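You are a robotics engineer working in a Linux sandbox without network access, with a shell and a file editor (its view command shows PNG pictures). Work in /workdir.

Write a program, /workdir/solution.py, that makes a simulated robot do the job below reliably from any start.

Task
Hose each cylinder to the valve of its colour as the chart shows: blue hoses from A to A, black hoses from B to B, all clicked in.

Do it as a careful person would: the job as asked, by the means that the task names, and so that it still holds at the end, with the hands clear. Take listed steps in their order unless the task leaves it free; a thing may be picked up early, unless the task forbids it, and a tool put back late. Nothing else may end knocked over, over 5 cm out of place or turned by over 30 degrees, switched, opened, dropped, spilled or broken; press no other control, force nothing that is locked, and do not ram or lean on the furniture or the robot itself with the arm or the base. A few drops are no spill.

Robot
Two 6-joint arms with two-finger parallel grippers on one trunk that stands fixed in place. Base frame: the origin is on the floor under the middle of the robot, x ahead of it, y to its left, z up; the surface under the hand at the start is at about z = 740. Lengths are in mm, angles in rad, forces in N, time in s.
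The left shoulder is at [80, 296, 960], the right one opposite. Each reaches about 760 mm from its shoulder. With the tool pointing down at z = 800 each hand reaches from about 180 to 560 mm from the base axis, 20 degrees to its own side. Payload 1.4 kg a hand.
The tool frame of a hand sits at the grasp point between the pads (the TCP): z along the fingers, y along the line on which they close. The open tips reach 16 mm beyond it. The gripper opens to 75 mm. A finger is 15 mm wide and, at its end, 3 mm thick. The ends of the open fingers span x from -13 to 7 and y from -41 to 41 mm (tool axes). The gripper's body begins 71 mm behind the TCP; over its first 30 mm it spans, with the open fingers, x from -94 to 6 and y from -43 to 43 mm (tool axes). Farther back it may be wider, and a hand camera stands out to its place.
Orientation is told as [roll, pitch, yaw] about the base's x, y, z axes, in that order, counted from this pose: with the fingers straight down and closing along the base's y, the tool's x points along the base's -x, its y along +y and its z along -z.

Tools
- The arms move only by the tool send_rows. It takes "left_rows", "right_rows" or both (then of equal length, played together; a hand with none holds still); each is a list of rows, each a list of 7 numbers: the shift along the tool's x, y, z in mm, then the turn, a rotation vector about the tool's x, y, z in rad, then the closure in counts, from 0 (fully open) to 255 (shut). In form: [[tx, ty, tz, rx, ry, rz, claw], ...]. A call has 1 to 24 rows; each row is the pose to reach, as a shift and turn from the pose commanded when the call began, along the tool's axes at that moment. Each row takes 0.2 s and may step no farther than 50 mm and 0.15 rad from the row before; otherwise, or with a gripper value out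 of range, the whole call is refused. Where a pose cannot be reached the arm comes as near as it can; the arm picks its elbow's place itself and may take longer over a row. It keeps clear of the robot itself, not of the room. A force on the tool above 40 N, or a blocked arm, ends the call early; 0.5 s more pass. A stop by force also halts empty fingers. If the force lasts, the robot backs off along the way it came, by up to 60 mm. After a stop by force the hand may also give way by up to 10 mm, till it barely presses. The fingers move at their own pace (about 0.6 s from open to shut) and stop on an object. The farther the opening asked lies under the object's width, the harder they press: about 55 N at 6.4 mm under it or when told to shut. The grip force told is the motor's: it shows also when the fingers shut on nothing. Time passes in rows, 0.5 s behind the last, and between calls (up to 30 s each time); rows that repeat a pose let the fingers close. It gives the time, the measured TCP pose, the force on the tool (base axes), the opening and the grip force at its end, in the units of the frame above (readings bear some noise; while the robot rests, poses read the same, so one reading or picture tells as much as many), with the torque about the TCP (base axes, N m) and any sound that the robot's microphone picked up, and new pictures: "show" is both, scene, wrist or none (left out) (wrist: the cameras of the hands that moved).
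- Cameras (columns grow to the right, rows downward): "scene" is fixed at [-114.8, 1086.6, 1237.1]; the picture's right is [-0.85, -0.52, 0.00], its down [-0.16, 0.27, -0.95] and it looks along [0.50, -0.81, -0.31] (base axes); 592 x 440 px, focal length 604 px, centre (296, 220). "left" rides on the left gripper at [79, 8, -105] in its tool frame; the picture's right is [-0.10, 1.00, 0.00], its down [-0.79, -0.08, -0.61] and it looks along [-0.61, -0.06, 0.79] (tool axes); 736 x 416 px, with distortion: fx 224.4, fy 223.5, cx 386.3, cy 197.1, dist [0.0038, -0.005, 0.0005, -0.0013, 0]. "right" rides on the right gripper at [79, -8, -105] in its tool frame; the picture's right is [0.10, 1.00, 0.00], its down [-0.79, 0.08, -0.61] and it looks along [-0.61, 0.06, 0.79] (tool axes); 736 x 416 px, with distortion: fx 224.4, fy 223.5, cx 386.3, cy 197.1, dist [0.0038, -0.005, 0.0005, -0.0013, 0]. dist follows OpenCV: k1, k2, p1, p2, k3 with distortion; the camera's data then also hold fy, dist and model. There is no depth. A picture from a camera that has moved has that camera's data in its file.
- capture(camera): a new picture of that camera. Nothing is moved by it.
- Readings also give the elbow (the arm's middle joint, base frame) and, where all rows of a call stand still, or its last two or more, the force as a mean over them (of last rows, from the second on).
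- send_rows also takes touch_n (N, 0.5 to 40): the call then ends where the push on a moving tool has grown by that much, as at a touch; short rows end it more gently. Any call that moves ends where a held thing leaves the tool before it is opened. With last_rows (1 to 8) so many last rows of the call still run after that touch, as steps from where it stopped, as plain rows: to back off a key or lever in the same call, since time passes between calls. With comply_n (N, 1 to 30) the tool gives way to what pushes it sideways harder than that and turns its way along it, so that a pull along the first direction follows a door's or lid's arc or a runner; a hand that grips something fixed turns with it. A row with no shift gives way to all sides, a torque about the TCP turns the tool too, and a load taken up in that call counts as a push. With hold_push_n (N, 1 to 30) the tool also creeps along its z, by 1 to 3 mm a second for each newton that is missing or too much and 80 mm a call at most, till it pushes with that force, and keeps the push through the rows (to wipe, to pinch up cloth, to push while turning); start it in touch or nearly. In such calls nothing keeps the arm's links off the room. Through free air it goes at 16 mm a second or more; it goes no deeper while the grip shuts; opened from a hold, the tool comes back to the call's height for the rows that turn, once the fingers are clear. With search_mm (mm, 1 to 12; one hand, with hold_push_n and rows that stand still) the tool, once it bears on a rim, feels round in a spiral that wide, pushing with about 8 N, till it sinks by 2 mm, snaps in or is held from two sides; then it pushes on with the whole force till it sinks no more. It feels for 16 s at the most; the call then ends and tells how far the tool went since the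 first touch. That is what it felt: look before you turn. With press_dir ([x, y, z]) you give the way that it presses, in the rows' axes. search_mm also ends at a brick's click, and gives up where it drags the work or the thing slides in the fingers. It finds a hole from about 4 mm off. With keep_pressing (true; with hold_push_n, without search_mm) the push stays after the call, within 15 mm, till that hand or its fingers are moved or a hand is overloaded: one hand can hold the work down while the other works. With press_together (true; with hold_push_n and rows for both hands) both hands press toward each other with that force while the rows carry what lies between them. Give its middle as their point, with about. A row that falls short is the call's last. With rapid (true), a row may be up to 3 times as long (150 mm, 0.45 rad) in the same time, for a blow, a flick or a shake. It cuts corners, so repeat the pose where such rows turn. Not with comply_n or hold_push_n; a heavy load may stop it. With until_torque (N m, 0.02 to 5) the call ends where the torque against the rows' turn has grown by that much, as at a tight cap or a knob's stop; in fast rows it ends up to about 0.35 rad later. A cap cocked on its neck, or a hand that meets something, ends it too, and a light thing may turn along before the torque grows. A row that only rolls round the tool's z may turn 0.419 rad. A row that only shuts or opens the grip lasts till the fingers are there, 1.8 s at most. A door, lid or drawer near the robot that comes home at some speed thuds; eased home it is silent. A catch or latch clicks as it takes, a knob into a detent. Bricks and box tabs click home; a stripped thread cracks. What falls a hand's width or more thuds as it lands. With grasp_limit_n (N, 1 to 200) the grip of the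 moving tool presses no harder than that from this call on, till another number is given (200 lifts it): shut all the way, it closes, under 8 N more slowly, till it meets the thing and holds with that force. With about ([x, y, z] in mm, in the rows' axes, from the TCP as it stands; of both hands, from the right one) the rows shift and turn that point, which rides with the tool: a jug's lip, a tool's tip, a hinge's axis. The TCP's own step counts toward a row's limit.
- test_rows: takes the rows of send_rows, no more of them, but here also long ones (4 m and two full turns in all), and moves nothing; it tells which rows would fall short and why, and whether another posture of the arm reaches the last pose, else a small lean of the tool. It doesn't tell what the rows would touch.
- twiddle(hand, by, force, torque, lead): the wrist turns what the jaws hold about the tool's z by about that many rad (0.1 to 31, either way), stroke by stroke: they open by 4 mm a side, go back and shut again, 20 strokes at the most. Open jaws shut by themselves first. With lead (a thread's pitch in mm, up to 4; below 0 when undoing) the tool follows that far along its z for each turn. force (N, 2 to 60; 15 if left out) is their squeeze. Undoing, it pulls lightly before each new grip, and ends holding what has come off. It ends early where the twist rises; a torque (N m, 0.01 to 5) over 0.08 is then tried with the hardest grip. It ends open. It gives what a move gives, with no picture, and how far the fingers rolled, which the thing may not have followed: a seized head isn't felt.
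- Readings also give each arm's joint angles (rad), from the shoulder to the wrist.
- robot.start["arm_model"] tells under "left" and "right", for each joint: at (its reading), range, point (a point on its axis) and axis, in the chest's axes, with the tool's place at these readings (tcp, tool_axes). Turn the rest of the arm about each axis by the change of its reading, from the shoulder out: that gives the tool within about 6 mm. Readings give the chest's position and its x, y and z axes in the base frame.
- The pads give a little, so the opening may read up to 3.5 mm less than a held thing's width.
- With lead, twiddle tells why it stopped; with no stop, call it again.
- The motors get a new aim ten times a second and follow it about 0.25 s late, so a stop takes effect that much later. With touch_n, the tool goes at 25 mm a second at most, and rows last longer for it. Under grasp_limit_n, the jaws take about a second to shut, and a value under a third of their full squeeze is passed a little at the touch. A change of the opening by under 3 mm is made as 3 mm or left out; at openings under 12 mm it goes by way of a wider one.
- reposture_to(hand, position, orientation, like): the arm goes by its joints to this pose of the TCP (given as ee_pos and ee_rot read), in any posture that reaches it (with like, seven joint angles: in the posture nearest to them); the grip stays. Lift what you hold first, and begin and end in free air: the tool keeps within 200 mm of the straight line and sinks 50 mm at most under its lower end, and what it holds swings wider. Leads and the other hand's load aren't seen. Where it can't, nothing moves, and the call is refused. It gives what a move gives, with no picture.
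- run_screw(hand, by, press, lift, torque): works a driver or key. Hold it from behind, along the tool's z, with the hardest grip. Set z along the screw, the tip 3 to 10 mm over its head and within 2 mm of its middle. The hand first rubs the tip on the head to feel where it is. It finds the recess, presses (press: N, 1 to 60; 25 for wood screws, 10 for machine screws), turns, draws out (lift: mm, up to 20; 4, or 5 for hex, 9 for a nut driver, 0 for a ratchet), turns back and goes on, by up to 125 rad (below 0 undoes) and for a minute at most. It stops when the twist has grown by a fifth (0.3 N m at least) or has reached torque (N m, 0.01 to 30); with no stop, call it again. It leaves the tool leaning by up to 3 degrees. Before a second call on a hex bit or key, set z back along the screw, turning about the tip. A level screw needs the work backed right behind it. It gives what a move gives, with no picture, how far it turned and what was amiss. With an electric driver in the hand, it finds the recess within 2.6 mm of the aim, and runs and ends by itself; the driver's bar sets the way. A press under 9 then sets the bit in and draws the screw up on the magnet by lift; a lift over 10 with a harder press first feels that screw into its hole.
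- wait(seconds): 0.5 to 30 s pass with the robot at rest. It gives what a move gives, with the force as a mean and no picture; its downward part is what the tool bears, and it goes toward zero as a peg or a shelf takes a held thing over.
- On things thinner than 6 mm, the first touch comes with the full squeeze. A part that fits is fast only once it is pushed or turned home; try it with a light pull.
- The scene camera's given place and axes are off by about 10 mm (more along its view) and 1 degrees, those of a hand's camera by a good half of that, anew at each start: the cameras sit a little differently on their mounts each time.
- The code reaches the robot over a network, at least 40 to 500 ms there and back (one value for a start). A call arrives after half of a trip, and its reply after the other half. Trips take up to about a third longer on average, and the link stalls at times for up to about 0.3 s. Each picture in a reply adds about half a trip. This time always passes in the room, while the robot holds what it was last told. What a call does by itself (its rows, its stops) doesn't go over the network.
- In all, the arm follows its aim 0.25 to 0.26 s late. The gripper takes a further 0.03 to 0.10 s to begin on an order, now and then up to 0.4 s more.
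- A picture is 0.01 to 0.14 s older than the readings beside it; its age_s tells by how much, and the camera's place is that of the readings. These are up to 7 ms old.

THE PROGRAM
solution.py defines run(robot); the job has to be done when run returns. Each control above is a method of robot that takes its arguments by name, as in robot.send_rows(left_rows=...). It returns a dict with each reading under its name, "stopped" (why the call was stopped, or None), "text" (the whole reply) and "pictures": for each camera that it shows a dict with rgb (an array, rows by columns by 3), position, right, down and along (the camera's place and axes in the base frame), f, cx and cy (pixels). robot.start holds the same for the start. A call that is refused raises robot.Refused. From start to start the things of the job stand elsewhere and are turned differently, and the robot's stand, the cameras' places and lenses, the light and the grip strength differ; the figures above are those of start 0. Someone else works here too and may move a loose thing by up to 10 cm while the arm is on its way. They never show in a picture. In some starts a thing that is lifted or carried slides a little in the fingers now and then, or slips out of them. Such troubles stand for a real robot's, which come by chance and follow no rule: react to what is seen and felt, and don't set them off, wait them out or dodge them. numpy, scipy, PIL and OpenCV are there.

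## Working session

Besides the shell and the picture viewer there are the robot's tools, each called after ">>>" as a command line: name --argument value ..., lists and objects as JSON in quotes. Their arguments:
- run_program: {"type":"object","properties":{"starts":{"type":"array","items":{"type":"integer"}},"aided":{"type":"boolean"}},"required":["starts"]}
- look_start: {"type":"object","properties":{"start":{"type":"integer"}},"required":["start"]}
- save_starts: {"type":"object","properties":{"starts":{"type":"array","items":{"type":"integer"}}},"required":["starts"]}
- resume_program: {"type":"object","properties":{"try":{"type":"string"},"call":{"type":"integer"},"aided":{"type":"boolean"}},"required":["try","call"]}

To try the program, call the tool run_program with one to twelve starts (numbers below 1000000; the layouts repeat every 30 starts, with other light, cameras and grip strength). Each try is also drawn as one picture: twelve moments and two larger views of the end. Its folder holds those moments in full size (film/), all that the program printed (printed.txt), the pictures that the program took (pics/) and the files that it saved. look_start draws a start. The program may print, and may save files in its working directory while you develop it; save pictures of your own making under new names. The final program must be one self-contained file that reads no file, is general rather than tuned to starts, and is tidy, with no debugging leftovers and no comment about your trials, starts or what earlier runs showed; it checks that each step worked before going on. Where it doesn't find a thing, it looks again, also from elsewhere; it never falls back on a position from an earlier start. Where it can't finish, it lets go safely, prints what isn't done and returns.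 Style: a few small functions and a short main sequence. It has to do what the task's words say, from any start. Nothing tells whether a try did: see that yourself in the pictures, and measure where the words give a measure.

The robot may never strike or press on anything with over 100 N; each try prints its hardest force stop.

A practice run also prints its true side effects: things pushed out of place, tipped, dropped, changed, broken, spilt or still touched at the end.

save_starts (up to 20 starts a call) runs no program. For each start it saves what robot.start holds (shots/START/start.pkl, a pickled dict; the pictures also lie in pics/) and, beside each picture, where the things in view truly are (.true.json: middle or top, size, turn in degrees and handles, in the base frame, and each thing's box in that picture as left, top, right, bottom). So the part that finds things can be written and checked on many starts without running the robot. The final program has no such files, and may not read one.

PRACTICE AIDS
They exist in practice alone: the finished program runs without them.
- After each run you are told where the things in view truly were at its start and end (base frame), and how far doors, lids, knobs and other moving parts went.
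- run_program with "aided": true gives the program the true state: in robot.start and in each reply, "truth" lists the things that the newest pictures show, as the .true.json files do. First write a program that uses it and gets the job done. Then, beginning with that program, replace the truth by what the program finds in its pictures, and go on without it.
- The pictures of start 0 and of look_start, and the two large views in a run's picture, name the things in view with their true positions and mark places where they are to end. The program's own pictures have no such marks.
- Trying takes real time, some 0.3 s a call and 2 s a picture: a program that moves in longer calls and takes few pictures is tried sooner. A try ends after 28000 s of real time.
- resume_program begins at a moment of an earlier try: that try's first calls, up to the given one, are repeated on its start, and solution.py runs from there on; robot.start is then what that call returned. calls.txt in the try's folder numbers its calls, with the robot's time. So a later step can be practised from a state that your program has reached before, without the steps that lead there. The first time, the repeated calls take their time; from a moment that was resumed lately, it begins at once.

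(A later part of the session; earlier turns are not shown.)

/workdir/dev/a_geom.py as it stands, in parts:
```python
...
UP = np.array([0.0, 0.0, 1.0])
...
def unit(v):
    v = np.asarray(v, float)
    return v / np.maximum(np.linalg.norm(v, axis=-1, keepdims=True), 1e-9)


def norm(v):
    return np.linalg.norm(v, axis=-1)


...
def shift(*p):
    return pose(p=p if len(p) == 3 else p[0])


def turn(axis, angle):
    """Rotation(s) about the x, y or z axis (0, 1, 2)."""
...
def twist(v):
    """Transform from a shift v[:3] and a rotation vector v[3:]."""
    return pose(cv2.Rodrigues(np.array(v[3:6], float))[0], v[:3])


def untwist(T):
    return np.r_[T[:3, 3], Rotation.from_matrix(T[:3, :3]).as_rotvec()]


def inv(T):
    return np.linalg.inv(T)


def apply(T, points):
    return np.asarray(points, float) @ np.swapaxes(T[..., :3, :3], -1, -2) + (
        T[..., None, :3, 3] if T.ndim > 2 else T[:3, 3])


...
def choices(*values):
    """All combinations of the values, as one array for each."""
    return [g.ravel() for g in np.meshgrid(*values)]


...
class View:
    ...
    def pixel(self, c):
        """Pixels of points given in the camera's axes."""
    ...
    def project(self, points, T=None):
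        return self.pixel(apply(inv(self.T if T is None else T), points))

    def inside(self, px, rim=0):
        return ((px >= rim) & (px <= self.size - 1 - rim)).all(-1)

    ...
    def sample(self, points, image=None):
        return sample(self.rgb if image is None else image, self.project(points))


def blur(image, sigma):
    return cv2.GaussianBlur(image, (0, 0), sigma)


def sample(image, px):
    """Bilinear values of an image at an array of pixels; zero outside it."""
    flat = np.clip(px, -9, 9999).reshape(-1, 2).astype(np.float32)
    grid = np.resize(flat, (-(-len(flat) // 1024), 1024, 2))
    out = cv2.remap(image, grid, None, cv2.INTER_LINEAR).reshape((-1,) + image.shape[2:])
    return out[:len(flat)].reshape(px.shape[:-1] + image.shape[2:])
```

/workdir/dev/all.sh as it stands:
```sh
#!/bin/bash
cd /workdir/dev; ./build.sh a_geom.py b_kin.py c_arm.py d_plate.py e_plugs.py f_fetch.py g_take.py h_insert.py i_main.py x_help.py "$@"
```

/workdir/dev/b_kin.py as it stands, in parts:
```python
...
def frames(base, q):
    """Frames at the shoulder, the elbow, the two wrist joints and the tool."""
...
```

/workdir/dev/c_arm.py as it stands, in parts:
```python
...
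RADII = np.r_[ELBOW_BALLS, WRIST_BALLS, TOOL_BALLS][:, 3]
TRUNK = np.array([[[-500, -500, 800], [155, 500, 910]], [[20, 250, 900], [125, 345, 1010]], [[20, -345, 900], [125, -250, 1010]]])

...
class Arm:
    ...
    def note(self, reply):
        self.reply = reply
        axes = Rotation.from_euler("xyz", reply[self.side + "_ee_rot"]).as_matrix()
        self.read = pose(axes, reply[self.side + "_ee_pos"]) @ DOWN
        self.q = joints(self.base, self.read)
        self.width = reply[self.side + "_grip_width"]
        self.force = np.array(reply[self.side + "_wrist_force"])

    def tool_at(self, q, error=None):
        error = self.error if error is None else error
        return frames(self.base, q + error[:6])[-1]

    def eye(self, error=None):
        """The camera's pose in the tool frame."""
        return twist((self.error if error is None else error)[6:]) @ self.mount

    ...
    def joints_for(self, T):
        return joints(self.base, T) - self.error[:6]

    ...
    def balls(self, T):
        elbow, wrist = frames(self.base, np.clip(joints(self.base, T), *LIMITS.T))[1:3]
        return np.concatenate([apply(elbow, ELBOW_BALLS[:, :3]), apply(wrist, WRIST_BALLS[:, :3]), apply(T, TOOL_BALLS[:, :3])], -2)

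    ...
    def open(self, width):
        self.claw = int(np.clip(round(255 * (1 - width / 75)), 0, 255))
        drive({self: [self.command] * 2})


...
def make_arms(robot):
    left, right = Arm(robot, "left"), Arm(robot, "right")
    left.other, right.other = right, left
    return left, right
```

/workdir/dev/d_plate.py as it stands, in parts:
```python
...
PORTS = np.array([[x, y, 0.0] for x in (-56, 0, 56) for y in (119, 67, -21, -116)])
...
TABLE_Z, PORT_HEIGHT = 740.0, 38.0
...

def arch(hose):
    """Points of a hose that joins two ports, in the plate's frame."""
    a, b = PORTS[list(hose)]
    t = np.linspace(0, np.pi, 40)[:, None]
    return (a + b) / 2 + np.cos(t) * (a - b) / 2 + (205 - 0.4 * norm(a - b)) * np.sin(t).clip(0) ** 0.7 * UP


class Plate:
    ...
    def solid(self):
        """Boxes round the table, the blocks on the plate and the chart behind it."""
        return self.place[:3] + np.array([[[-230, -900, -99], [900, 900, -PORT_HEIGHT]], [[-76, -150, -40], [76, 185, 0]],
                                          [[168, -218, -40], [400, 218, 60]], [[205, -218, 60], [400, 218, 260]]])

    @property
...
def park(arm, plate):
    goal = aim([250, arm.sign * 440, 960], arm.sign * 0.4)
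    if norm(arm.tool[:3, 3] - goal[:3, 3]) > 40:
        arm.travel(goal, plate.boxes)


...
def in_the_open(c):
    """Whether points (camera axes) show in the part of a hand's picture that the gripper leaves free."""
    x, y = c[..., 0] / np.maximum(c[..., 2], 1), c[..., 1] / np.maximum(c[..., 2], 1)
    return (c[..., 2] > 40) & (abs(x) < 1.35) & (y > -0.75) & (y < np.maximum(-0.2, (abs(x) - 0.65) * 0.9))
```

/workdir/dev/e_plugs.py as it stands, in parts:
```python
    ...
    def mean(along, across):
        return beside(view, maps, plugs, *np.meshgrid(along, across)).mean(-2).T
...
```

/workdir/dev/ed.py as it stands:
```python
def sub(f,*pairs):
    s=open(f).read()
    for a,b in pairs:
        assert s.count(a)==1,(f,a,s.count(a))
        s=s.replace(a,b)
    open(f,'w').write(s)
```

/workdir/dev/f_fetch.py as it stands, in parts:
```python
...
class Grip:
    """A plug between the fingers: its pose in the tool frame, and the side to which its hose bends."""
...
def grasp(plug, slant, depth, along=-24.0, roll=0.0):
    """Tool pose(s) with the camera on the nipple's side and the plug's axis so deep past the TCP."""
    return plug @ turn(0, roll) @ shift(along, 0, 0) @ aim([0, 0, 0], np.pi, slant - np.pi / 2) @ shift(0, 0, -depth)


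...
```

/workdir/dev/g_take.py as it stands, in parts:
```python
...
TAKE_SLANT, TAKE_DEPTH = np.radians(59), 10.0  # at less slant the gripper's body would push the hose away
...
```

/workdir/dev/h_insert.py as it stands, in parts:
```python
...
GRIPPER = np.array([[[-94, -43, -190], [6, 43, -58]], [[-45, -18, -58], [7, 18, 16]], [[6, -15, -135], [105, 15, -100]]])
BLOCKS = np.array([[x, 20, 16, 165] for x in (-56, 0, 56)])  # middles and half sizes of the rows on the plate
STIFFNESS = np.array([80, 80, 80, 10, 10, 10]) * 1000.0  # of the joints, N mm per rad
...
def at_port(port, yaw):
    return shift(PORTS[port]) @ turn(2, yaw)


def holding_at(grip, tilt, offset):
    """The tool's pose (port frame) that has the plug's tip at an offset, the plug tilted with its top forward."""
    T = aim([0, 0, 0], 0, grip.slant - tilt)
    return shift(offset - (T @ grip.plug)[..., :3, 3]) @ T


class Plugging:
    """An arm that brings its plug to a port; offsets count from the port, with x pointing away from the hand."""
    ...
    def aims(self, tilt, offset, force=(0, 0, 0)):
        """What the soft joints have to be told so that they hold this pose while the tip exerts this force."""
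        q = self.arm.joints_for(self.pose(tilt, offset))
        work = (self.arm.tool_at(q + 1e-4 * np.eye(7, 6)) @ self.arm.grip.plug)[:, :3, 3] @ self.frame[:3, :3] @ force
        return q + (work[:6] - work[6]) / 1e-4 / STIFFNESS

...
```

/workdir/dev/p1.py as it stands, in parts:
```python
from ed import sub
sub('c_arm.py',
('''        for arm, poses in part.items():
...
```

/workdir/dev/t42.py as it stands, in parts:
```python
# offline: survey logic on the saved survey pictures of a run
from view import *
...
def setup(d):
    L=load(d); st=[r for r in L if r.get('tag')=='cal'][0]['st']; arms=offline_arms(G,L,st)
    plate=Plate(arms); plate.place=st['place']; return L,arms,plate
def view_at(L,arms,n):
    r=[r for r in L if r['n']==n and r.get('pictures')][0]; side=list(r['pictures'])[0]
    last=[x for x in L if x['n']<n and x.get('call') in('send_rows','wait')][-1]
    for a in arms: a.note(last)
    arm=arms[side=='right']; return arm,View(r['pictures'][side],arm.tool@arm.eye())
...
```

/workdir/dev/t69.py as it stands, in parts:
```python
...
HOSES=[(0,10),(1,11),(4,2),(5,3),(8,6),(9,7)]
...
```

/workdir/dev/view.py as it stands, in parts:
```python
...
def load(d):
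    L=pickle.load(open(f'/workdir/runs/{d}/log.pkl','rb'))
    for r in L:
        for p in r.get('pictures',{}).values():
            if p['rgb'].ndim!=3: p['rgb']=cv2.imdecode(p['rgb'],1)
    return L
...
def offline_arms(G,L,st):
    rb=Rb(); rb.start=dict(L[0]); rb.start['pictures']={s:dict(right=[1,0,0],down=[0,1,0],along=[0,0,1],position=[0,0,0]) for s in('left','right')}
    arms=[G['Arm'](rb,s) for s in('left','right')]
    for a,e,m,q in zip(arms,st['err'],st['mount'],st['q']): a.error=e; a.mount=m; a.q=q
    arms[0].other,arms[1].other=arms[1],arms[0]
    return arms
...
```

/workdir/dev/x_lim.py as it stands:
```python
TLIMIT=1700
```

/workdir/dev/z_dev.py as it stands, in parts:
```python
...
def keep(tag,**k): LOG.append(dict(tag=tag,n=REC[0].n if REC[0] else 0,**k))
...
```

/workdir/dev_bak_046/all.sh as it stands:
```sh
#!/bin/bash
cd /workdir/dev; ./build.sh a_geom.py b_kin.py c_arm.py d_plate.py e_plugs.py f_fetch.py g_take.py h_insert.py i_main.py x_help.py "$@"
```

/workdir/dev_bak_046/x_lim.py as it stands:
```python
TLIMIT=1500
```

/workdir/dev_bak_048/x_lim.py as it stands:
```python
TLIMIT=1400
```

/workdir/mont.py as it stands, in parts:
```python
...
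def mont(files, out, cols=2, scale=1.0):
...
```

View /workdir/v/m.png

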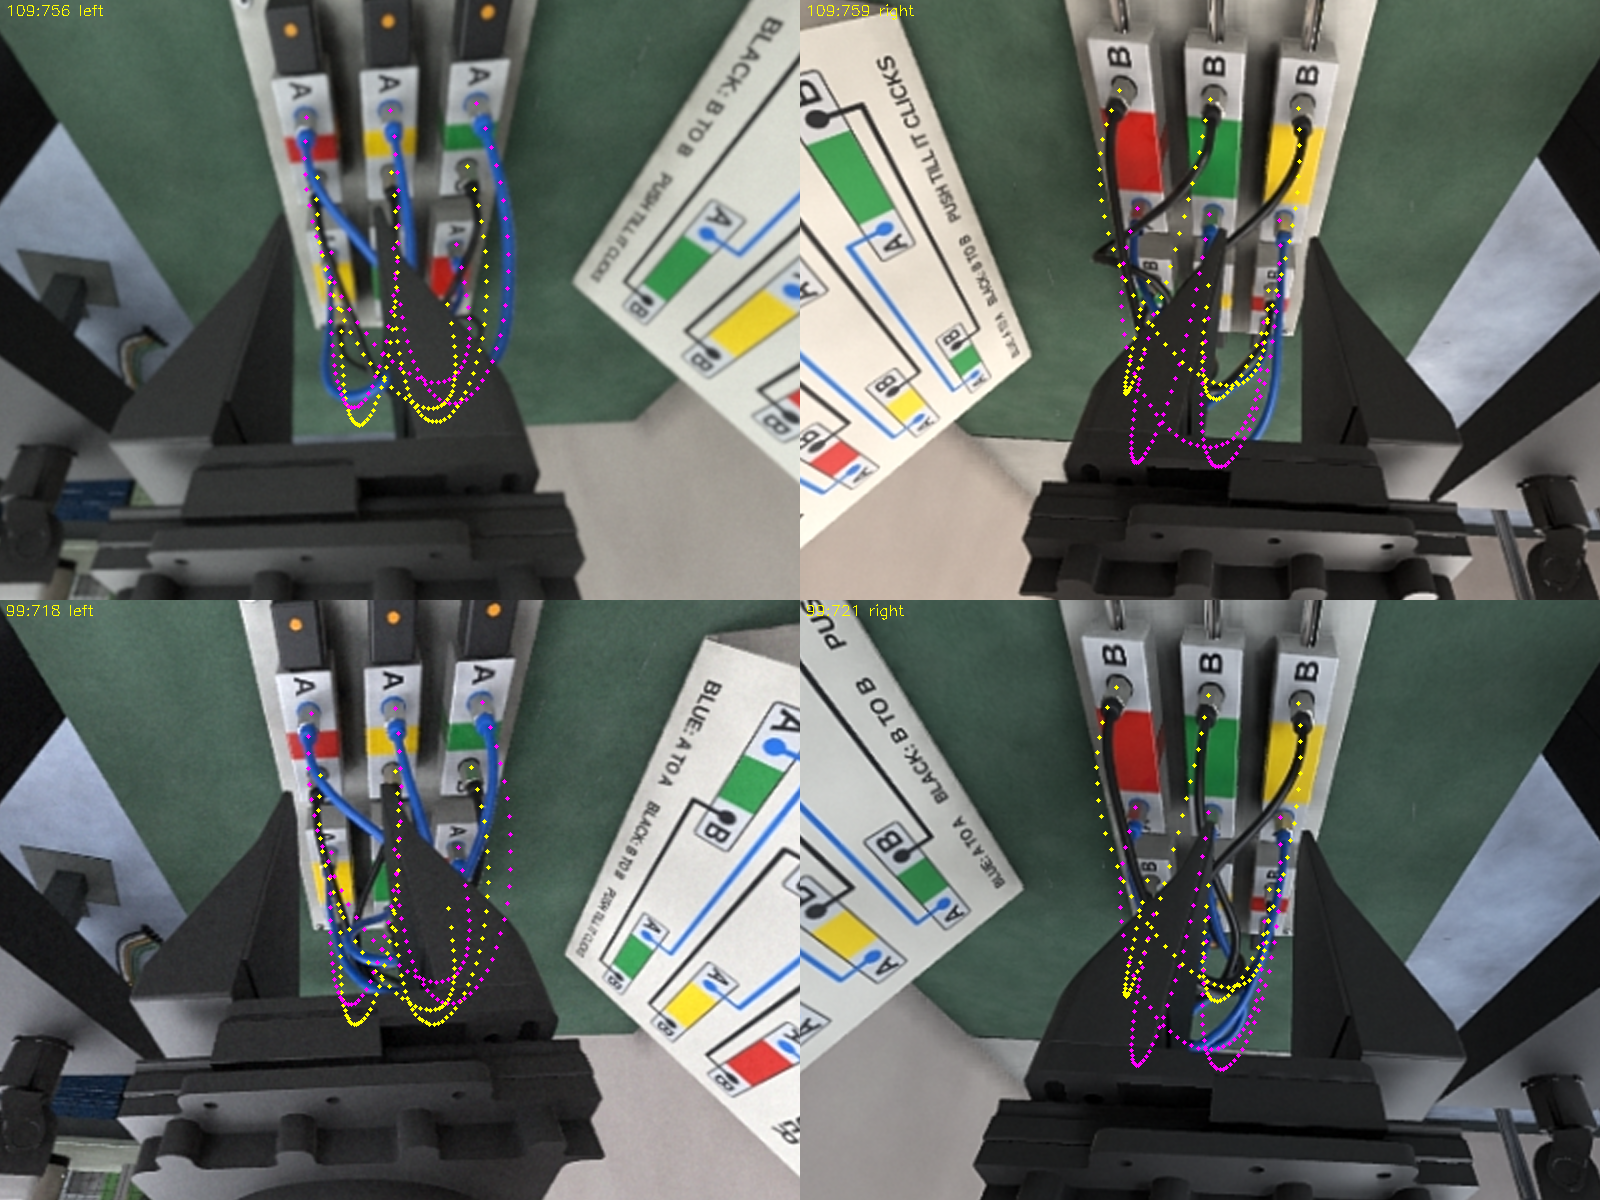

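```bash
cd /workdir/dev; grep -h "robot's body" /workdir/runs/04[689]_*/notes.txt | sed -E 's/[0-9]+/N/g' | sort | uniq -c | sort -rn | head -5; grep "robot's body" /workdir/runs/049_start68/notes.txt | head -3 | cut -c1-330; cat > t71.py <<'E'
# my ball model at the commands that the robot cut for its body
from t69 import *
import re
for d in sorted(glob.glob('/workdir/runs/049_*')):
    L=pickle.load(open(d+'/log.pkl','rb')); rb=arms
    for a in arms: a.note(L[0]); a.command=a.read
    k=0
    for r in L[1:]:
        if r.get('call')!='send_rows': continue
        cut=r['stopped'] or 'out of reach' in r['text']
        for a in arms:
            a.note(r); rows=r['kw'].get(a.side+'_rows')
            if rows:
                P=np.array([a.command@twist(x) for x in rows])
                m=re.search(r"[^\n]*robot's body[^\n]*",r['text'])
                if m and k<3:
                    k+=1; B=a.balls(P); g=norm(B-np.clip(B,*TRUNK[0]))-RADII
                    print(d[-8:],r['n'],a.side,m.group()[:60],g.min(1).round(),'ball',g.min(0).argmin(),B[g.min(1).argmin(),g.min(0).argmin()].round())
                a.command=a.read if cut else P[-1]
            elif r['stopped']: a.command=a.read
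E
python3 t71.py | cut -c1-230
```

```text
     34 [N Ns]   >> left hand out of reach, approached as far as the arm can: row N (row N: the arm would meet the robot's body; short by N.N mm and N.N rad)
      8 [N Ns]   >> left hand out of reach, approached as far as the arm can: row N (row N: the arm would meet the robot's body; short by N.N mm and N.N rad) | stopped in row N (left hand): the arm was blocked; the commanded pose is now the measured one
[602 896s]   >> left hand out of reach, approached as far as the arm can: row 5 (row 5: the arm would meet the robot's body; short by 10.0 mm and 0.035 rad)
[603 897s]   >> left hand out of reach, approached as far as the arm can: row 1 (row 1: the arm would meet the robot's body; short by 15.0 mm and 0.035 rad)
[604 898s]   >> left hand out of reach, approached as far as the arm can: row 1 (row 1: the arm would meet the robot's body; short by 34.0 mm and 0.087 rad)
start102 520 left left hand out of reach, approached as far as the arm can: ro [53. 41. 28. 17. 10.  8. 24. 36. 50. 54. 58.] ball 17 [161. 248. 775.]
_start68 602 left left hand out of reach, approached as far as the arm can: ro [38. 29. 18.  8.  3.  2. 14. 36. 42.] ball 17 [157. 314. 781.]
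_start68 603 left left hand out of reach, approached as far as the arm can: ro [39. 29. 19. 17. 20. 19.] ball 2 [204. 273. 953.]
_start68 604 left left hand out of reach, approached as far as the arm can: ro [32. 16. 13. 11.  8.  7.  6. 10. 14. 19.] ball 2 [196. 273. 945.]
_start71 526 left left hand out of reach, approached as far as the arm can: ro [ 0. -1. -1. -1. -1. -1. -1. -1.] ball 11 [174.  90. 905.]
_start92 621 left left hand out of reach, approached as far as the arm can: ro [21. 13.  6.  3.  1. -1.  5. 10. 18. 22. 25.] ball 17 [138. 247. 783.]
_start92 623 left left hand out of reach, approached as far as the arm can: ro [ 5.  1. -2. -5. -7. -8. -3.  0.  3.  6.  9.] ball 2 [184. 197. 938.]
_start92 625 left left hand out of reach, approached as far as the arm can: ro [24. 10.  0. -6. -8. -9. -3.  6. 17. 27. 35.] ball 17 [143. 242. 791.]
```

```bash
cd /workdir/dev; cp -r /workdir/dev /workdir/dev_bak_049; cat > e_probe.py <<'E'


def run(robot):
    arms = make_arms(robot); plate = Plate(arms)
    for arm in arms: park(arm, plate)
    out = []
    for arm in arms:
        arm.grip = None
        for x in (330, 350, 375, 400, 440):
            for y in (-90, -20, 50, 120, 190):
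                if arm.sign < 0 and (y > 130 or x in (350, 400)): continue
                plate.place = np.array([x + 56, y - 67, 778., 0])
                P = []
                for sw in range(-10, 121, 10):
                    arm.grip = Grip(arm, inv(grasp(np.eye(4), TAKE_SLANT, TAKE_DEPTH)), 0)
                    end = Plugging(arm, plate, 1, arm.sign * np.radians(sw - 90), 0.66)
                    P.append(frames(arm.base, end.aims(0.025, [0, 0, -7], -25 * UP))[-1])
                arm.grip = None
                for k, T in enumerate(P):
                    if k % 2 == 0 and k > 7: continue
                    way = [shift(60, 0, 120) @ T, T]
                    r = robot.test_rows(**{arm.side + '_rows': [[*map(float, untwist(inv(arm.command) @ A)), 0] for A in way]})
                    out.append((arm.side, x, y, k * 10 - 10, T, r['text']))
    keep('probe', out=out)
E
./all.sh x_lim.py e_probe.py
```

```text
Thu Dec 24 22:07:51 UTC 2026
```

>>> run_program --starts '[109]' --aided true

```text
start 109: the program ran to its end; ended at 86 s after 408 calls; force stops 0; side effects: none; picture: runs/050_start109/film.png
truly, at the start (base frame, mm): blue air hose middle [308.0, 213.0, 744.0]; blue hose plug middle [279.0, 114.0, 746.0], turned 1.0 degrees; blue hose plug middle [341.0, 116.0, 746.0], turned 1.0 degrees; blue air hose middle [438.0, 332.0, 744.0]; blue hose plug middle [465.0, 233.0, 746.0], turned 33.0 degrees; blue hose plug middle [517.0, 266.0, 746.0], turned 33.0 degrees; blue air hose middle [593.0, 302.0, 744.0]; blue hose plug middle [563.0, 204.0, 746.0], turned 1.0 degrees; blue hose plug middle [625.0, 204.0, 746.0], turned 1.0 degrees; black air hose middle [345.0, -397.0, 744.0]; black hose plug middle [360.0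, -295.0, 746.0], turned -26.0 degrees; black hose plug middle [416.0, -322.0, 746.0], turned -26.0 degrees; black air hose middle [509.0, -354.0, 744.0]; black hose plug middle [457.0, -265.0, 746.0], turned 13.0 degrees; black hose plug middle [517.0, -252.0, 746.0], turned 13.0 degrees; black air hose middle [709.0, -385.0, 744.0]
truly, at the end (base frame, mm): blue air hose middle [308.0, 213.0, 744.0]; blue hose plug middle [279.0, 114.0, 746.0], turned 1.0 degrees; blue hose plug middle [341.0, 116.0, 746.0], turned 1.0 degrees; blue air hose middle [438.0, 332.0, 744.0]; blue hose plug middle [465.0, 233.0, 746.0], turned 33.0 degrees; blue hose plug middle [517.0, 266.0, 746.0], turned 33.0 degrees; blue air hose middle [593.0, 302.0, 744.0]; blue hose plug middle [563.0, 204.0, 746.0], turned 1.0 degrees; blue hose plug middle [625.0, 204.0, 746.0], turned 1.0 degrees; black air hose middle [345.0, -397.0, 744.0]; black hose plug middle [360.0, -295.0, 746.0], turned -26.0 degrees; black hose plug middle [416.0, -322.0, 746.0], turned -26.0 degrees; black air hose middle [509.0, -354.0, 744.0]; black hose plug middle [457.0, -265.0, 746.0], turned 13.0 degrees; black hose plug middle [517.0, -252.0, 746.0], turned 13.0 degrees; black air hose middle [709.0, -385.0, 744.0]
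```

```bash
cd /workdir/dev; cat > t72.py <<'E'
from t69 import *
import re,collections
O=[r for r in pickle.load(open('/workdir/runs/050_start109/log.pkl','rb')) if r.get('tag')=='probe'][0]['out']
print(collections.Counter(re.sub(r'[\d.]+','N',o[5])[:200] for o in O).most_common(8))
rows={}
for side,x,y,sw,T,text in O:
    a=arms[side=='right']; B=a.balls(T); m=re.search(r'row 2: (.*?); short by ([\d.]+)',text)
    box=np.array([[-500,-500,700],[155,500,910]]); g=norm(B-np.clip(B,*box))-RADII
    rows.setdefault((side,x,y),[]).append('%4d%s'%(min(g.min(),99),'   ' if not m else ('b' if 'body' in m.group(1) else 'j')+'%-2d'%min(99,float(m.group(2)))))
print('             ','  '.join('%4d  '%s for s in(-10,0,10,20,30,40,50,60,80,100,120)))
for k,v in rows.items(): print(k[0][0],'%4d %4d  '%k[1:],' '.join(v))
E
python3 t72.py | cut -c1-900
```

```text
[('every row is in reach', 266), ("left hand would fall short: row N (row N: the arm would meet the robot's body; short by N mm and N rad; no clear posture reaches the last pose from here; it does with the tool turned by [-N, N, -N] ra", 36), ("left hand would fall short: row N (row N: the arm would meet the robot's body; short by N mm and N rad; another posture of the arm reaches the last pose)", 19), ("left hand would fall short: row N (row N: the arm would meet the robot's body; short by N mm and N rad; no clear posture reaches the last pose from here)", 17), ("left hand would fall short: row N (row N: the arm would meet the robot's body; short by N mm and N rad; no clear posture reaches the last pose from here; it does with the tool turned by [N, -N, N] rad", 11), ("right hand would fall short: row N (row N: the arm would meet the robot's body; short by N mm and N rad; another postur
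               -10       0      10      20      30      40      50      60      80     100     120  
l  330  -90     83      62      38      12      -8     -18b52  -18b82  -18b99  -18b99  -18     -18   
l  330  -20     87      64      34       5     -17b36  -18b77  -18b98  -18b99  -18b99  -18b99  -18b77
l  330   50     96      70      35       0     -18b57  -18b89  -18b98  -18b99  -18b99  -18b99  -18b89
l  330  120     99      83      47       5     -18b64  -18b92  -18b90  -18b90  -18b96  -18b99  -18b95
l  330  190     99      99      74      25     -18b40  -18b91  -18b90  -18b90  -25     -18b95  -18b94
l  350  -90     99      80      54      27       6     -10     -18b52  -18b75  -18b99  -18b99   -2   
l  350  -20     99      83      51      21      -2     -18b45  -18b75  -18b99  -18b99  -18b99   -7   
l  350   50     99      89      54      18     -10b21  -18b71  -18b91  -18b98  -18b99  -18b99  -13b54
l  350  120     99      99      67      23     -11b24  -18b85  -18b94  -18b93  -18b98  -18b99  -18b76
l  350  190     99      99      92      42       0     -18b83  -18b93  -18b89  -18b90  -18b98  -18b90
l  375  -90     99      99      75      47      24       7      -5     -14     -18b59  -18      17   
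l  375  -20     99      99      73      42      16      -2     -15b37  -18b60  -18b78  -18b63   11   
l  375   50     99      99      77      40      10     -12b27  -18b67  -18b89  -18b99  -18b79    4   
l  375  120     99      99      91      47      11     -17b40  -18b84  -18b93  -18b96  -18b95   -4b34
l  375  190     99      99      99      65      22     -12b31  -18b87  -18b93  -18b93  -18b96  -16b60
l  400  -90     99      99      97      67      43      25      12       3      -4       0      36   
l  400  -20     99      99      96      63      36      16       2      -6     -12      -4      30   
l  400   50     99      99      99      63      32       8      -8b18  -18b50  -18b62  -10b17   23   
l  400  120     99      99      99      70      33       4     -16b42  -18b77  -18b88  -18b60   13   
l  400  190     99      99      99      87      44      10     -16b47  -18b86  -18b91  -18b86    1b13
l  440  -90     99      99      99      99      75      55      41      32      25      32      64   
l  440  -20     99      99      99      98      69      48      32      22      16      27      61   
l  440   50     99      99      99      99      67      41      23      11       6      19      53   
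l  440  120     99      99      99      99      70      40      17       2      -6       9      44   
l  440  190     99      99      99      99      80      45      18      -1     -17b50   -4b19   32   
r  330  -90     99      76      40       1     -18b66  -18b93  -18b93  -18b94  -18b99  -18b99  -18b98
r  330  -20     92      67      34       2     -18b49  -18b89  -18b98  -18b99  -18b99  -18b99  -18b85
r  330   50     85      63      35       8     -13b24  -18b67  -18b96  -18b99  -18b99  -18b99  -18b75
r  330  120     82      62      40      15      -4     -18b43  -18b74  -18b98  -18b99  -18     -16   
r  375  -90     99      99      83      43       9     -15b38  -18b82  -18b90  -18b98  -18b90    0   
r  375  -20     99      99      75      40      12      -8     -18b54  -18b76  -18b90  -18b71    7   
r  375   50     99      99      74      44      20       1     -11     -18b47  -18b70  -18b60   13   
r  375  120     99      99      77      50      28      11      -1     -10     -18     -18      14   
r  440  -90     99      99      99      99      68      40      19       6       0      13      48   
r  440  -20     99      99      99      98      67      44      27      16      11      23      57   
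r  440   50     99      99      99      99      72      51      36      26      20      29      64   
r  440  120     99      99      99      99      78      59      45      35      28      34      72   
```

```bash
cd /workdir/dev; cat > t73.py <<'E'
from t42 import *
ims=[]
for d in sys.argv[1:]:
    L,arms,plate=setup(d); ns=[r['n'] for r in L if r.get('pictures') and 0<r['n']<46]
    C=np.array([[176,-212,-38],[176,212,-38],[176+102,212,-38+282],[176+102,-212,-38+282]])
    sc=[]
    for n in ns:
        arm,v=view_at(L,arms,n); c=apply(inv(v.T),apply(plate.T,C)); px=v.pixel(c); sc.append(((c[:,2]>20)&v.inside(px)).sum()+0.001*n)
    for n in [ns[i] for i in np.argsort(sc)[::-1][[0,3]]]:
        arm,v=view_at(L,arms,n); im=np.ascontiguousarray(np.uint8(v.rgb)[...,::-1])
        for a,b in zip(C,np.roll(C,1,0)):
            for q in v.project(apply(plate.T,np.linspace(a,b,30))): cv2.circle(im,tuple(np.int32(q).tolist()),1,(0,0,255),-1)
        cv2.putText(im,'%s:%d'%(d,n),(5,15),0,0.5,(0,255,255),1); ims.append(im)
mont(ims,'/workdir/v/m.png',2)
E
python3 t73.py 049_start68 049_start109 049_start92
```

```text
(no output)
```

View /workdir/v/m.png

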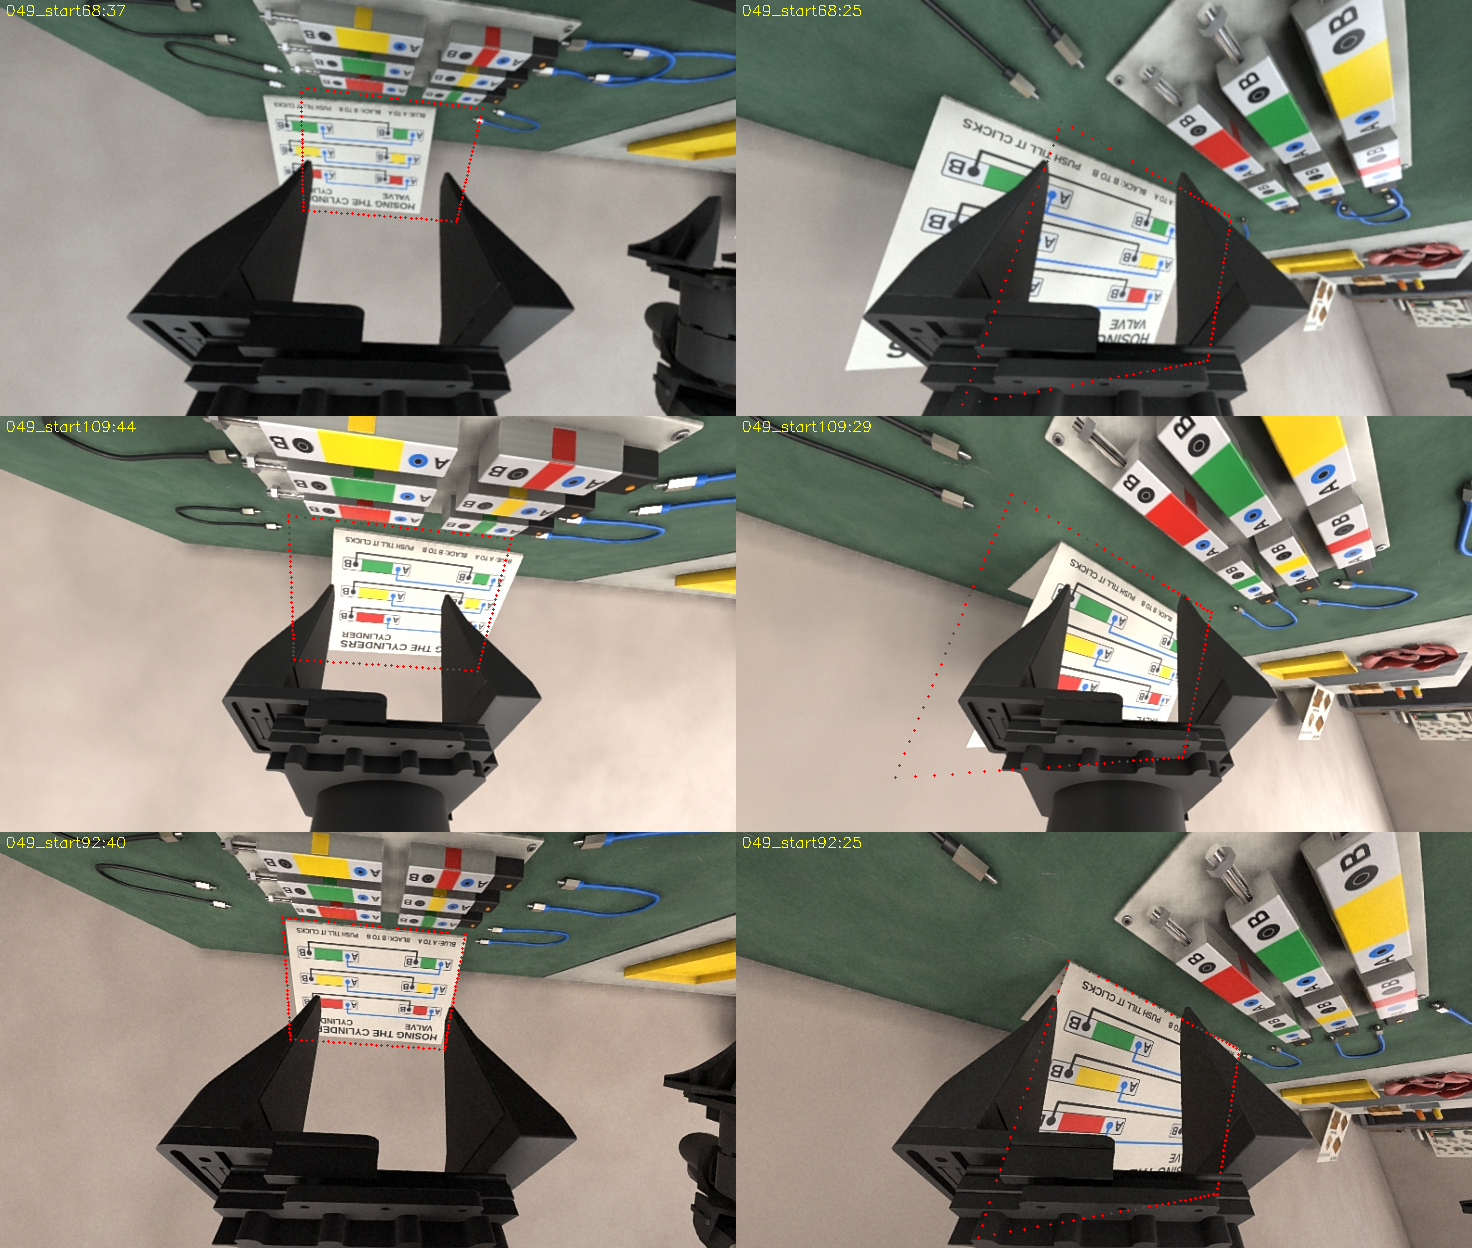

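```bash
cd /workdir/dev; cat > t74.py <<'E'
from t42 import *
from scipy.optimize import minimize
def setup2(d):
    L=pickle.load(open(f'/workdir/runs/{d}/log.pkl','rb')); c=[r for r in L if r.get('tag')=='cal']
    if not c: return None
    L=[r for r in L if r['n']<=c[0]['n']]
    for r in L:
        for p in r.get('pictures',{}).values(): p['rgb']=cv2.imdecode(p['rgb'],1)
    st=c[0]['st']; arms=offline_arms(G,L,st); plate=Plate(arms); plate.place=st['place']; return L,arms,plate
seen={}
for d in sorted(glob.glob('/workdir/runs/0[34]*_start*'))[::-1]:
    d=d.split('/')[-1]; k=int(d.split('start')[1])%30
    if k in seen: continue
    try: r=setup2(d)
    except Exception as e: r=None
    if not r: continue
    L,arms,plate=r; vs=[view_at(L,arms,r['n'])[1] for r in L if r.get('pictures') and r['n']>0]
    if not vs: continue
    ims=[np.log(v.rgb[...,0]+10) for v in vs]
    t=np.linspace(-0.9,0.9,15); s=np.linspace(0.03,0.5,8)
    def score(p,e,sg):
        T=shift(p[0],p[1],740)@turn(2,p[2]/200)@turn(1,p[3]/200); W=p[4]
        I=np.r_[np.c_[0*t,t*W,0*t+e],np.c_[0*s,0*s+W-e,s*300],np.c_[0*s,0*s-W+e,s*300]]; O=np.r_[np.c_[0*t,t*W,0*t-e],np.c_[0*s,0*s+W+e,s*300],np.c_[0*s,0*s-W-e,s*300]]
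        tot=0
        for v,im in zip(vs,sg):
            c=apply(inv(v.T)@T,np.r_[I,O]); ok=in_the_open(c).reshape(2,-1).all(0); x=sample(im,v.pixel(c)).reshape(2,-1); tot+=(np.clip(x[0]-x[1],-0.5,0.8)*ok).sum()
        return -tot
    sg=[blur(i,3) for i in ims]
    p=min(([plate.place[0]+x,y,0,70,212] for x in range(150,260,15) for y in range(-90,91,20)),key=lambda p:score(p,14,sg))
    for e,b in((10,2),(4,1)):
        sg=[blur(i,b) for i in ims]; r=minimize(score,p,(e,sg),method='Nelder-Mead',options=dict(initial_simplex=np.r_[[p],p+np.eye(5)*8],maxfev=200)); p=r.x
    seen[k]=1; print(k,plate.place[:2].round(),'chart rel x %.0f, y %.0f yaw %.0f lean %.0f half %.0f'%(p[0]-plate.place[0],p[1],np.degrees(p[2]/200),np.degrees(p[3]/200),p[4]),round(r.fun))
E
time python3 t74.py
```

```text
9 [499. -19.] chart rel x 222, y -92 yaw 5 lean 28 half 212 -146
6 [460.  17.] chart rel x 207, y 63 yaw -7 lean 27 half 213 -144
5 [488.  76.] chart rel x 169, y 104 yaw 1 lean 27 half 213 -134
2 [398. -19.] chart rel x 176, y -16 yaw 1 lean 27 half 212 -142
21 [512. 103.] chart rel x 164, y 81 yaw -2 lean 28 half 213 -143
14 [395. -21.] chart rel x 214, y -119 yaw 4 lean 28 half 212 -132
11 [387. -13.] chart rel x 227, y -4 yaw 4 lean 25 half 210 -104
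8 [391.  69.] chart rel x 204, y -45 yaw 4 lean 27 half 211 -124
23 [485. -73.] chart rel x 226, y 42 yaw -0 lean 26 half 213 -138
19 [498. -24.] chart rel x 223, y 50 yaw -5 lean 27 half 213 -152
15 [494. -18.] chart rel x 204, y -54 yaw 6 lean 25 half 211 -152
12 [489. 130.] chart rel x 197, y 18 yaw 5 lean 29 half 213 -107
13 [493.  18.] chart rel x 187, y 42 yaw 1 lean 27 half 212 -135
real	0m20.372s
user	0m16.053s
sys	0m1.400s
```

```bash
cd /workdir/dev; python3 - <<'E'
from ed import sub
sub('c_arm.py',("TRUNK = np.array([[[-500, -500, 800], [155, 500, 910]]","TRUNK = np.array([[[-500, -500, 700], [155, 500, 910]]"))
sub('d_plate.py',("""        return self.place[:3] + np.array([[[-230, -900, -99], [900, 900, -PORT_HEIGHT]], [[-76, -150, -40], [76, 185, 0]],
                                          [[168, -218, -40], [400, 218, 60]], [[205, -218, 60], [400, 218, 260]]])
""","""        chart = [[[165 + z / 2, -280, z - 40], [400, 280, z + 20]] for z in range(0, 250, 60)]
        return self.place[:3] + np.array([[[-230, -900, -99], [900, 900, -PORT_HEIGHT]], [[-76, -150, -40], [76, 185, 0]], *chart])
"""),
('''def arch(hose):
    """Points of a hose that joins two ports, in the plate's frame."""
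    a, b = PORTS[list(hose)]
    t = np.linspace(0, np.pi, 40)[:, None]
    return (a + b) / 2 + np.cos(t) * (a - b) / 2 + (205 - 0.4 * norm(a - b)) * np.sin(t).clip(0) ** 0.7 * UP
''','''def arch(hose, sway=0.0):
    """Points of a hose that joins two ports, in the plate's frame; its top may be swayed sideways."""
    a, b = PORTS[list(hose)]
    t = np.linspace(0.08, np.pi - 0.08, 32)[:, None]
    top = (222 - 0.4 * norm(a - b)) * UP + sway * np.sin(t) * unit(np.cross(UP, a - b))
    return (a + b) / 2 + np.cos(t) * (a - b) / 2 + top * np.sin(t) ** 0.7
'''))
E
cat > p2.py <<'E'
from t69 import *
import time
def bending(poses, points, descending):
    """How sharply a hose has to give way to the gripper along each row of poses, whichever way it does so best."""
    c = apply(inv(poses), points)[..., None, :]
    low, high = c - GRIPPER[:, 0] + MARGIN, GRIPPER[:, 1] + MARGIN - c
    stance, step, point, box = np.nonzero((np.minimum(low, high) > 0).all(-1))
    axes, harms = poses[stance, step, :3, :3], []
    ahead = unit(axes[..., 2] * [1, 1, 0])
    behind_plug = descending[step] & (((points[point] - poses[stance, step, :3, 3]) * ahead).sum(-1) < 10)
    for angle in np.radians([-90, -45, 0, 45, 90]):
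        way = np.einsum("ni,nij->nj", apply(turn(2, angle), ahead), axes)
        escape = (np.where(way > 0, high[stance, step, point, box], low[stance, step, point, box]) / (abs(way) + 1e-6)).min(-1)
        escape += 50 * (behind_plug & (abs(angle) < 1))
        harms.append(np.zeros(len(poses)))
        np.maximum.at(harms[-1], stance, escape * (100 / points[point, 2]) ** POWER)
    return np.min(harms, 0)
MARGIN=5; POWER=1.5
APPROACHES = np.array([[0, 0, 0], [-45, 0, 0], [-30, 30, 0], [-30, -30, 0], [0, 25, 0], [0, -25, 0]])
def aims(arm,T,plug,force):
    q = arm.joints_for(T)
    work = (arm.tool_at(q[..., None, :] + 1e-4 * np.eye(7, 6)) @ plug)[..., :3, 3] @ force
    return q + (work[..., :6] - work[..., 6:]) / 1e-4 / STIFFNESS
def stances(arm, plate, port, other_port, hoses, force=None):
    swerve, lean, k = choices(np.radians(np.arange(-40, 121, 5)), np.radians([38, 42]), range(len(APPROACHES)))
    yaw, tilt, start = arm.sign * (swerve - np.pi / 2), TAKE_SLANT - lean, APPROACHES[k]
    grip = Grip(arm, inv(grasp(np.eye(4), TAKE_SLANT, TAKE_DEPTH)), 0)
    ways = [holding_at(grip, 0 * tilt, [0, 0, -10]), holding_at(grip, tilt, [12, 0, 0]), holding_at(grip, tilt, start / 2 + 14 * UP)]
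    ways += [holding_at(grip, tilt * (170 - z) / 156, start + z * UP) for z in range(14, 171, 26)]
    poses = at_port(port, yaw)[:, None] @ np.stack(ways, 1)
    other = plate.T @ at_port(other_port, arm.sign * np.pi / 2) @ ways[1][0]
    room = arm.room(plate.T @ poses, plate.solid[2:], other)
    pushed = arm.room(arm.tool_at(aims(arm, plate.T @ poses[:, 0], grip.plug, -25 * UP)), (), other)
    camera = apply(poses[:, 0], [[90, 0, -116]])
    over_block = (abs(camera[..., :2] - BLOCKS[:, :2]) < BLOCKS[:, 2:] + 16).all(-1).any(-1)
    alone = (2000 * over_block + np.maximum(20 - room[:, :4].min(1), 0) ** 2 *2+ 5 * np.maximum(5 - room.min(1), 0) + 20*np.maximum(5-pushed,0)**2
             + 40 * swerve ** 2 + 1500 * (tilt.max() - tilt) + norm(start))
    descending = np.arange(len(ways)) > 2
    return np.c_[yaw, lean, start[:,:2]], alone, {hose: np.mean([bending(poses, arch(hose, sway), descending) ** 2 for sway in (-22, 0, 22)], 0) for hose in hoses}
def plan(plate,hoses,top=1):
    ends = {port: stances(arm, plate, port, other, hoses) for hose in hoses for arm, port, other in zip(plate.arms, hose, hose[::-1])}
    C={}
    def best(port, before):
        key=port,frozenset(before)
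        if key not in C:
            stance, alone, with_hose = ends[port]
            cost = alone + sum(with_hose[hose] for hose in before)
            C[key]= cost.min(), alone[cost.argmin()], *stance[cost.argmin()]
        return C[key]
    def steps(order):
        return np.array([[best(port, order[:k]) for port in hose] for k, hose in enumerate(order)])
    for order in sorted(permutations(hoses), key=lambda order: (steps(order)[..., 0] ** 2).sum())[:top]:
        print(' '.join('%d,%d '%h+'/'.join('%d%s@%d%s%s'%(c,'(%d)'%a if a>100 else '',round(np.degrees(y)),'*'*int(t>0.7),'[%d,%d]'%(u,v) if u or v else '') for c,a,y,t,u,v in x)+' |' for h,x in zip(order,steps(order))))
    return ends
PL=[(499,-19),(460,17),(488,76),(398,-19),(512,103),(387,-13),(391,69),(485,-73),(489,130),(430,120),(430,-70)]
if __name__=='__main__':
  for xy in PL:
    plate.place=np.array([*xy,778,0.]); print(xy,end=' '); t=time.time(); ends=plan(plate,HOSES)
    if xy==(460,17):
        U=[(9,7),(8,6),(5,3),(0,10),(1,11),(4,2)]
        for port,yaw,before in((6,65,U[:1]),(5,-100,U[:2]),(5,-90,U[:2]),(10,80,U[:3]),(1,-40,U[:4]),(1,-60,U[:4]),(1,-5,U[:4]),(4,-55,U[:5]),(2,55,U[:5]),(9,-70,U[1:5]),(5,-90,[U[i] for i in(0,1,3,4)])):
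            s,a,w=ends[port]; i=np.argmin(abs(s-[np.radians(yaw),0.66,0,0]).sum(1)); print('   old',port,yaw,[int(w[h][i]) for h in before],end=';')
        print()
  print(time.time()-t)
E
python3 p2.py
```

```text
(499, -19) 9,7 0@-90/0@90 | 8,6 10@-65/599(281)@-15*[-30,-30] | 5,3 296@-65[-30,-30]/0@90 | 4,2 102@-40/500@65 | 0,10 37@-105/528@80 | 1,11 622(184)@-35*[-30,-30]/16@65 |
(460, 17) 9,7 0@-90/0@90 | 8,6 10@-65/599(281)@-15*[-30,-30] | 5,3 296@-65[-30,-30]/0@90 | 4,2 102@-40/500@65 | 0,10 37@-105/528@80 | 1,11 675(308)@25*[-30,30]/16@65 |
   old 6 65 [476];   old 5 -100 [51, 296];   old 5 -90 [57, 391];   old 10 80 [480, 46, 0];   old 1 -40 [0, 0, 20, 311];   old 1 -60 [0, 0, 14, 1143];   old 1 -5 [0, 0, 1106, 854];   old 4 -55 [0, 107, 0, 87, 0];   old 2 55 [0, 4, 625, 0, 667];   old 9 -70 [3841, 0, 70, 0];   old 5 -90 [57, 391, 2302, 43];
(488, 76) 9,7 0@-90/0@90 | 8,6 10@-65/599(281)@-15*[-30,-30] | 5,3 296@-65[-30,-30]/0@90 | 4,2 102@-40/500@65 | 0,10 62@-95/528@80 | 1,11 636(177)@-40*[-30,-30]/16@65 |
(398, -19) 9,7 0@-90/0@90 | 8,6 10@-65/608@55[-30,30] | 5,3 296@-65[-30,-30]/0@90 | 4,2 122@-55/1296@70 | 1,11 320@-70[-30,-30]/16@65 | 0,10 26@-115/1841(929)@115*[-30,-30] |
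(512, 103) 0,10 0@-90/164(164)@20* | 9,7 58@-65/0@90 | 8,6 10@-65/693(166)@50*[-30,30] | 1,11 342@-40/16@65 | 5,3 1245(150)@-80*[-45,0]/0@90 | 4,2 198@-50/713(198)@25*[-30,30] |
(387, -13) 9,7 0@-90/0@90 | 8,6 10@-65/608@55[-30,30] | 5,3 296@-65[-30,-30]/0@90 | 4,2 136@-55/1808(516)@70 | 1,11 324(105)@-100*/16@65 | 0,10 26@-115/1715(804)@115*[-30,-30] |
(391, 69) 9,7 0@-90/0@90 | 8,6 10@-65/608@55[-30,30] | 5,3 296@-65[-30,-30]/0@90 | 4,2 122@-55/1296@70 | 1,11 320@-70[-30,-30]/16@65 | 0,10 186(112)@-65*/1445(488)@115*[-45,0] |
(485, -73) 9,7 0@-90/0@90 | 8,6 10@-65/599(281)@-15*[-30,-30] | 5,3 296@-65[-30,-30]/0@90 | 4,2 102@-40/500@65 | 0,10 32@-110/528@80 | 1,11 622(184)@-35*[-30,-30]/16@65 |
(489, 130) 0,10 0@-85/164(164)@20* | 9,7 58@-65/0@90 | 8,6 10@-65/693(166)@50*[-30,30] | 1,11 342@-40/16@65 | 5,3 1245(150)@-80*[-45,0]/0@90 | 4,2 198@-50/713(198)@25*[-30,30] |
(430, 120) 9,7 0@-90/0@90 | 8,6 10@-65/599(281)@-15*[-30,-30] | 5,3 296@-65[-30,-30]/0@90 | 0,10 0@-85/528@80 | 1,11 787(249)@-55/16@65 | 4,2 198@-50/846(166)@50*[-30,30] |
(430, -70) 9,7 0@-90/0@90 | 8,6 10@-65/599(281)@-15*[-30,-30] | 5,3 296@-65[-30,-30]/0@90 | 4,2 102@-40/500@65 | 0,10 26@-115/528@80 | 1,11 711(322)@30*[-30,30]/16@65 |
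8.701636552810669
```

```bash
cd /workdir/dev; for a in "68 560 606" "92 590 625" "102 490 530" "102 715 770" "81 590 630" "105 830 900"; do set -- $a; echo "== $1"; grep -h 'drag\|pulse\|PORT' /workdir/runs/049_start$1/notes.txt | awk -v a=$2 -v b=$3 '{n=substr($1,2)+0} n>=a && n<=b' | grep left | sed -E 's/ +/ /g; s/\[ /[/g; s/\.\]/]/g; s/\. / /g' | cut -c1-400 | head -4; done; for r in 043 046; do for d in /workdir/runs/${r}_*; do echo -n "$(basename $d) $(grep -m1 '\] plate' $d/notes.txt | sed -E 's/.*plate \[ *//' | awk '{printf "%d,%d",$1,$2}') "; python3 ev.py $r $(basename $d | sed 's/.*start//') | grep -o '(1,11)[^(]*' | head -1 | cut -c1-120; echo; done; done | grep -v '^$'
```

```text
== 68
[583 877s] drag left 59 2 [11.8 -2 0.4] 3.0:[10.5 -1.9 0.4] 3.5:[7.6 -0.9 0.4] 3.5:[5.5 0.3 0.4] 3.5:[2.9 0.4 0.4] 3.5:[-1.4 -0.2 -0.2] 3.5:[-1.6 -0.2 -0 ] 4.0:[-1.6 -0.2 -0 ] upright 4.4
[602 896s] pulse left 1.4 [-0.7 -0.3 -3 ] [-5.9 -6.2 -11.7] False
[604 898s] pulse left -2.0 [-5.8 -6.1 -11.6] [-5.8 -6.1 -11.6] False
[606 899s] pulse left 4.9 [-5.8 -6.1 -11.6] [-5.8 -6.1 -11.6] False
== 92
[621 891s] pulse left 1.4 [1 -0.9 -2.4] [2.8 -1.9 -2 ] False
[623 894s] pulse left -2.0 [0.5 -3.3 -4.4] [3.3 -2.6 -0.7] False
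[625 898s] pulse left 4.9 [0.9 -3.8 -4.7] [-2.5 -5.9 -8.9] False
== 102
[499 726s] drag left 59 3 [8.2 -0.7 0.2] 3.0:[3.9 -0.4 0.2] 3.0:[-0.8 0.2 -0.5] 3.0:[-0.7 0.2 -0.5] 3.5:[-0.6 0.2 -0.5] 4.0:[-0.6 0.1 -0.5] upright 4.3
[520 746s] pulse left 1.4 [-0.2 0.1 -3.2] [1.3 1.3 -2.2] False
[522 751s] pulse left -2.0 [-1.5 -0.3 -5.7] [-2.3 -0.4 -10.4] True
== 102
[722 1081s] drag left 59 3 [14.6 -6.4 -0.4] 3.0:[14.9 -6.4 -0.5] 3.5:[14.8 -6.4 -0.4] 4.0:[14.9 -6.3 -0.5] 4.5:[15 -6.3 -0.5] 5.0:[14.8 -6.3 -0.5] 5.5:[14.6 -6.2 -0.4] 6.0:[14.8 -6.2 -0.4] upright 3.3
[751 1105s] pulse left 1.4 [18.1 -9.4 -3.3] [18.8 -10.1 -3.8] False
[753 1109s] pulse left -2.0 [18.8 -9.9 -4 ] [18.9 -9.9 -4.1] False
[755 1113s] pulse left -5.4 [18.9 -10.1 -4.3] [19.6 -10.1 -4.1] False
== 81
[609 1074s] drag left 59 2 [13.1 6.4 5.3] 3.0:[10.2 4.8 10.5] 3.0:[4.7 3.9 1.4] 3.0:[4.4 3.6 1.3] upright 9.1
== 105
[856 1333s] drag left 59 3 [-1.2 -0.3 -1.1] 3.0:[-1.5 -0.3 -1.7] 3.5:[-1.5 -0.3 -1.7] 4.0:[-1.5 -0.3 -1.7] upright 4.8
[875 1353s] pulse left 1.4 [-0.6 -2 -5 ] [-0.6 -1.3 -6.4] False
[877 1358s] pulse left -2.0 [-0.2 -2.4 -6.8] [-0.2 -1.4 -10.8] True
043_start62 397,-19 (1,11)@212 P T l+ r+ !REFUSED@283 l+ r+ !REFUSED@326 l+ r+ !REFUSED@367
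043_start65 488,76 
043_start66 459,16 
043_start68 390,69 (1,11)@203 ok
043_start69 498,-17 
043_start71 386,-13 
043_start72 489,130 
043_start74 395,-21 
043_start75 493,-17 
043_start79 498,-22 
043_start81 511,104 
043_start83 485,-71 
046_start102 489,130 
046_start105 493,-18 (1,11)@577 D5 P T l+ r+ L. L* R* =OK 
046_start109 498,-23 
046_start113 485,-72 (1,11)@465 D2 !none@542 !none@577 !none@612 !none@647 !none@682 !none@717 !none@752 !none@787 !none@822 !none@857 !none@
046_start68 391,68 (1,11)@250 P T l+ r+ !STOP@331 POP@332 l+ r-4 Hr2 w-50.0 Hr2 w50.0 Hr2 w-85.0 Hr2 w85.0 Hr2 !CAUGHT@473 l+ r-4 Hr2 w-50.
046_start71 387,-13 (1,11)@265 P T l+ r+ L. L* R* =OK 
046_start74 395,-21 (1,11)@660 P T l- l+ r+ L. L* R* =OK 
046_start81 512,103 
046_start92 397,-18 (1,11)@346 P T l- r+ L.4 l+ L* R* =OK 
046_start95 487,76 (1,11)@815 !none@851 !none@886 !none@921
046_start96 459,17 (1,11)@559 D !pinch@576 D !pinch@591 D P !pick@630 D3 P T l+ r+ !STOP@772 l+ r-4 Hr2 w-50.0 Hr2 w50.0 Hr2 w-85.0 Hr2 w85
046_start99 498,-18 (1,11)@474 D2 P T l+ r+ L.4 l+ L. !STOP@640 !STOP@657 l-4 Hr2 w-50.0 Hr2 w50.0 Hr2 w-85.0 Hr2 w85.0 Hr2 !CAUGHT@790 l-4 
```

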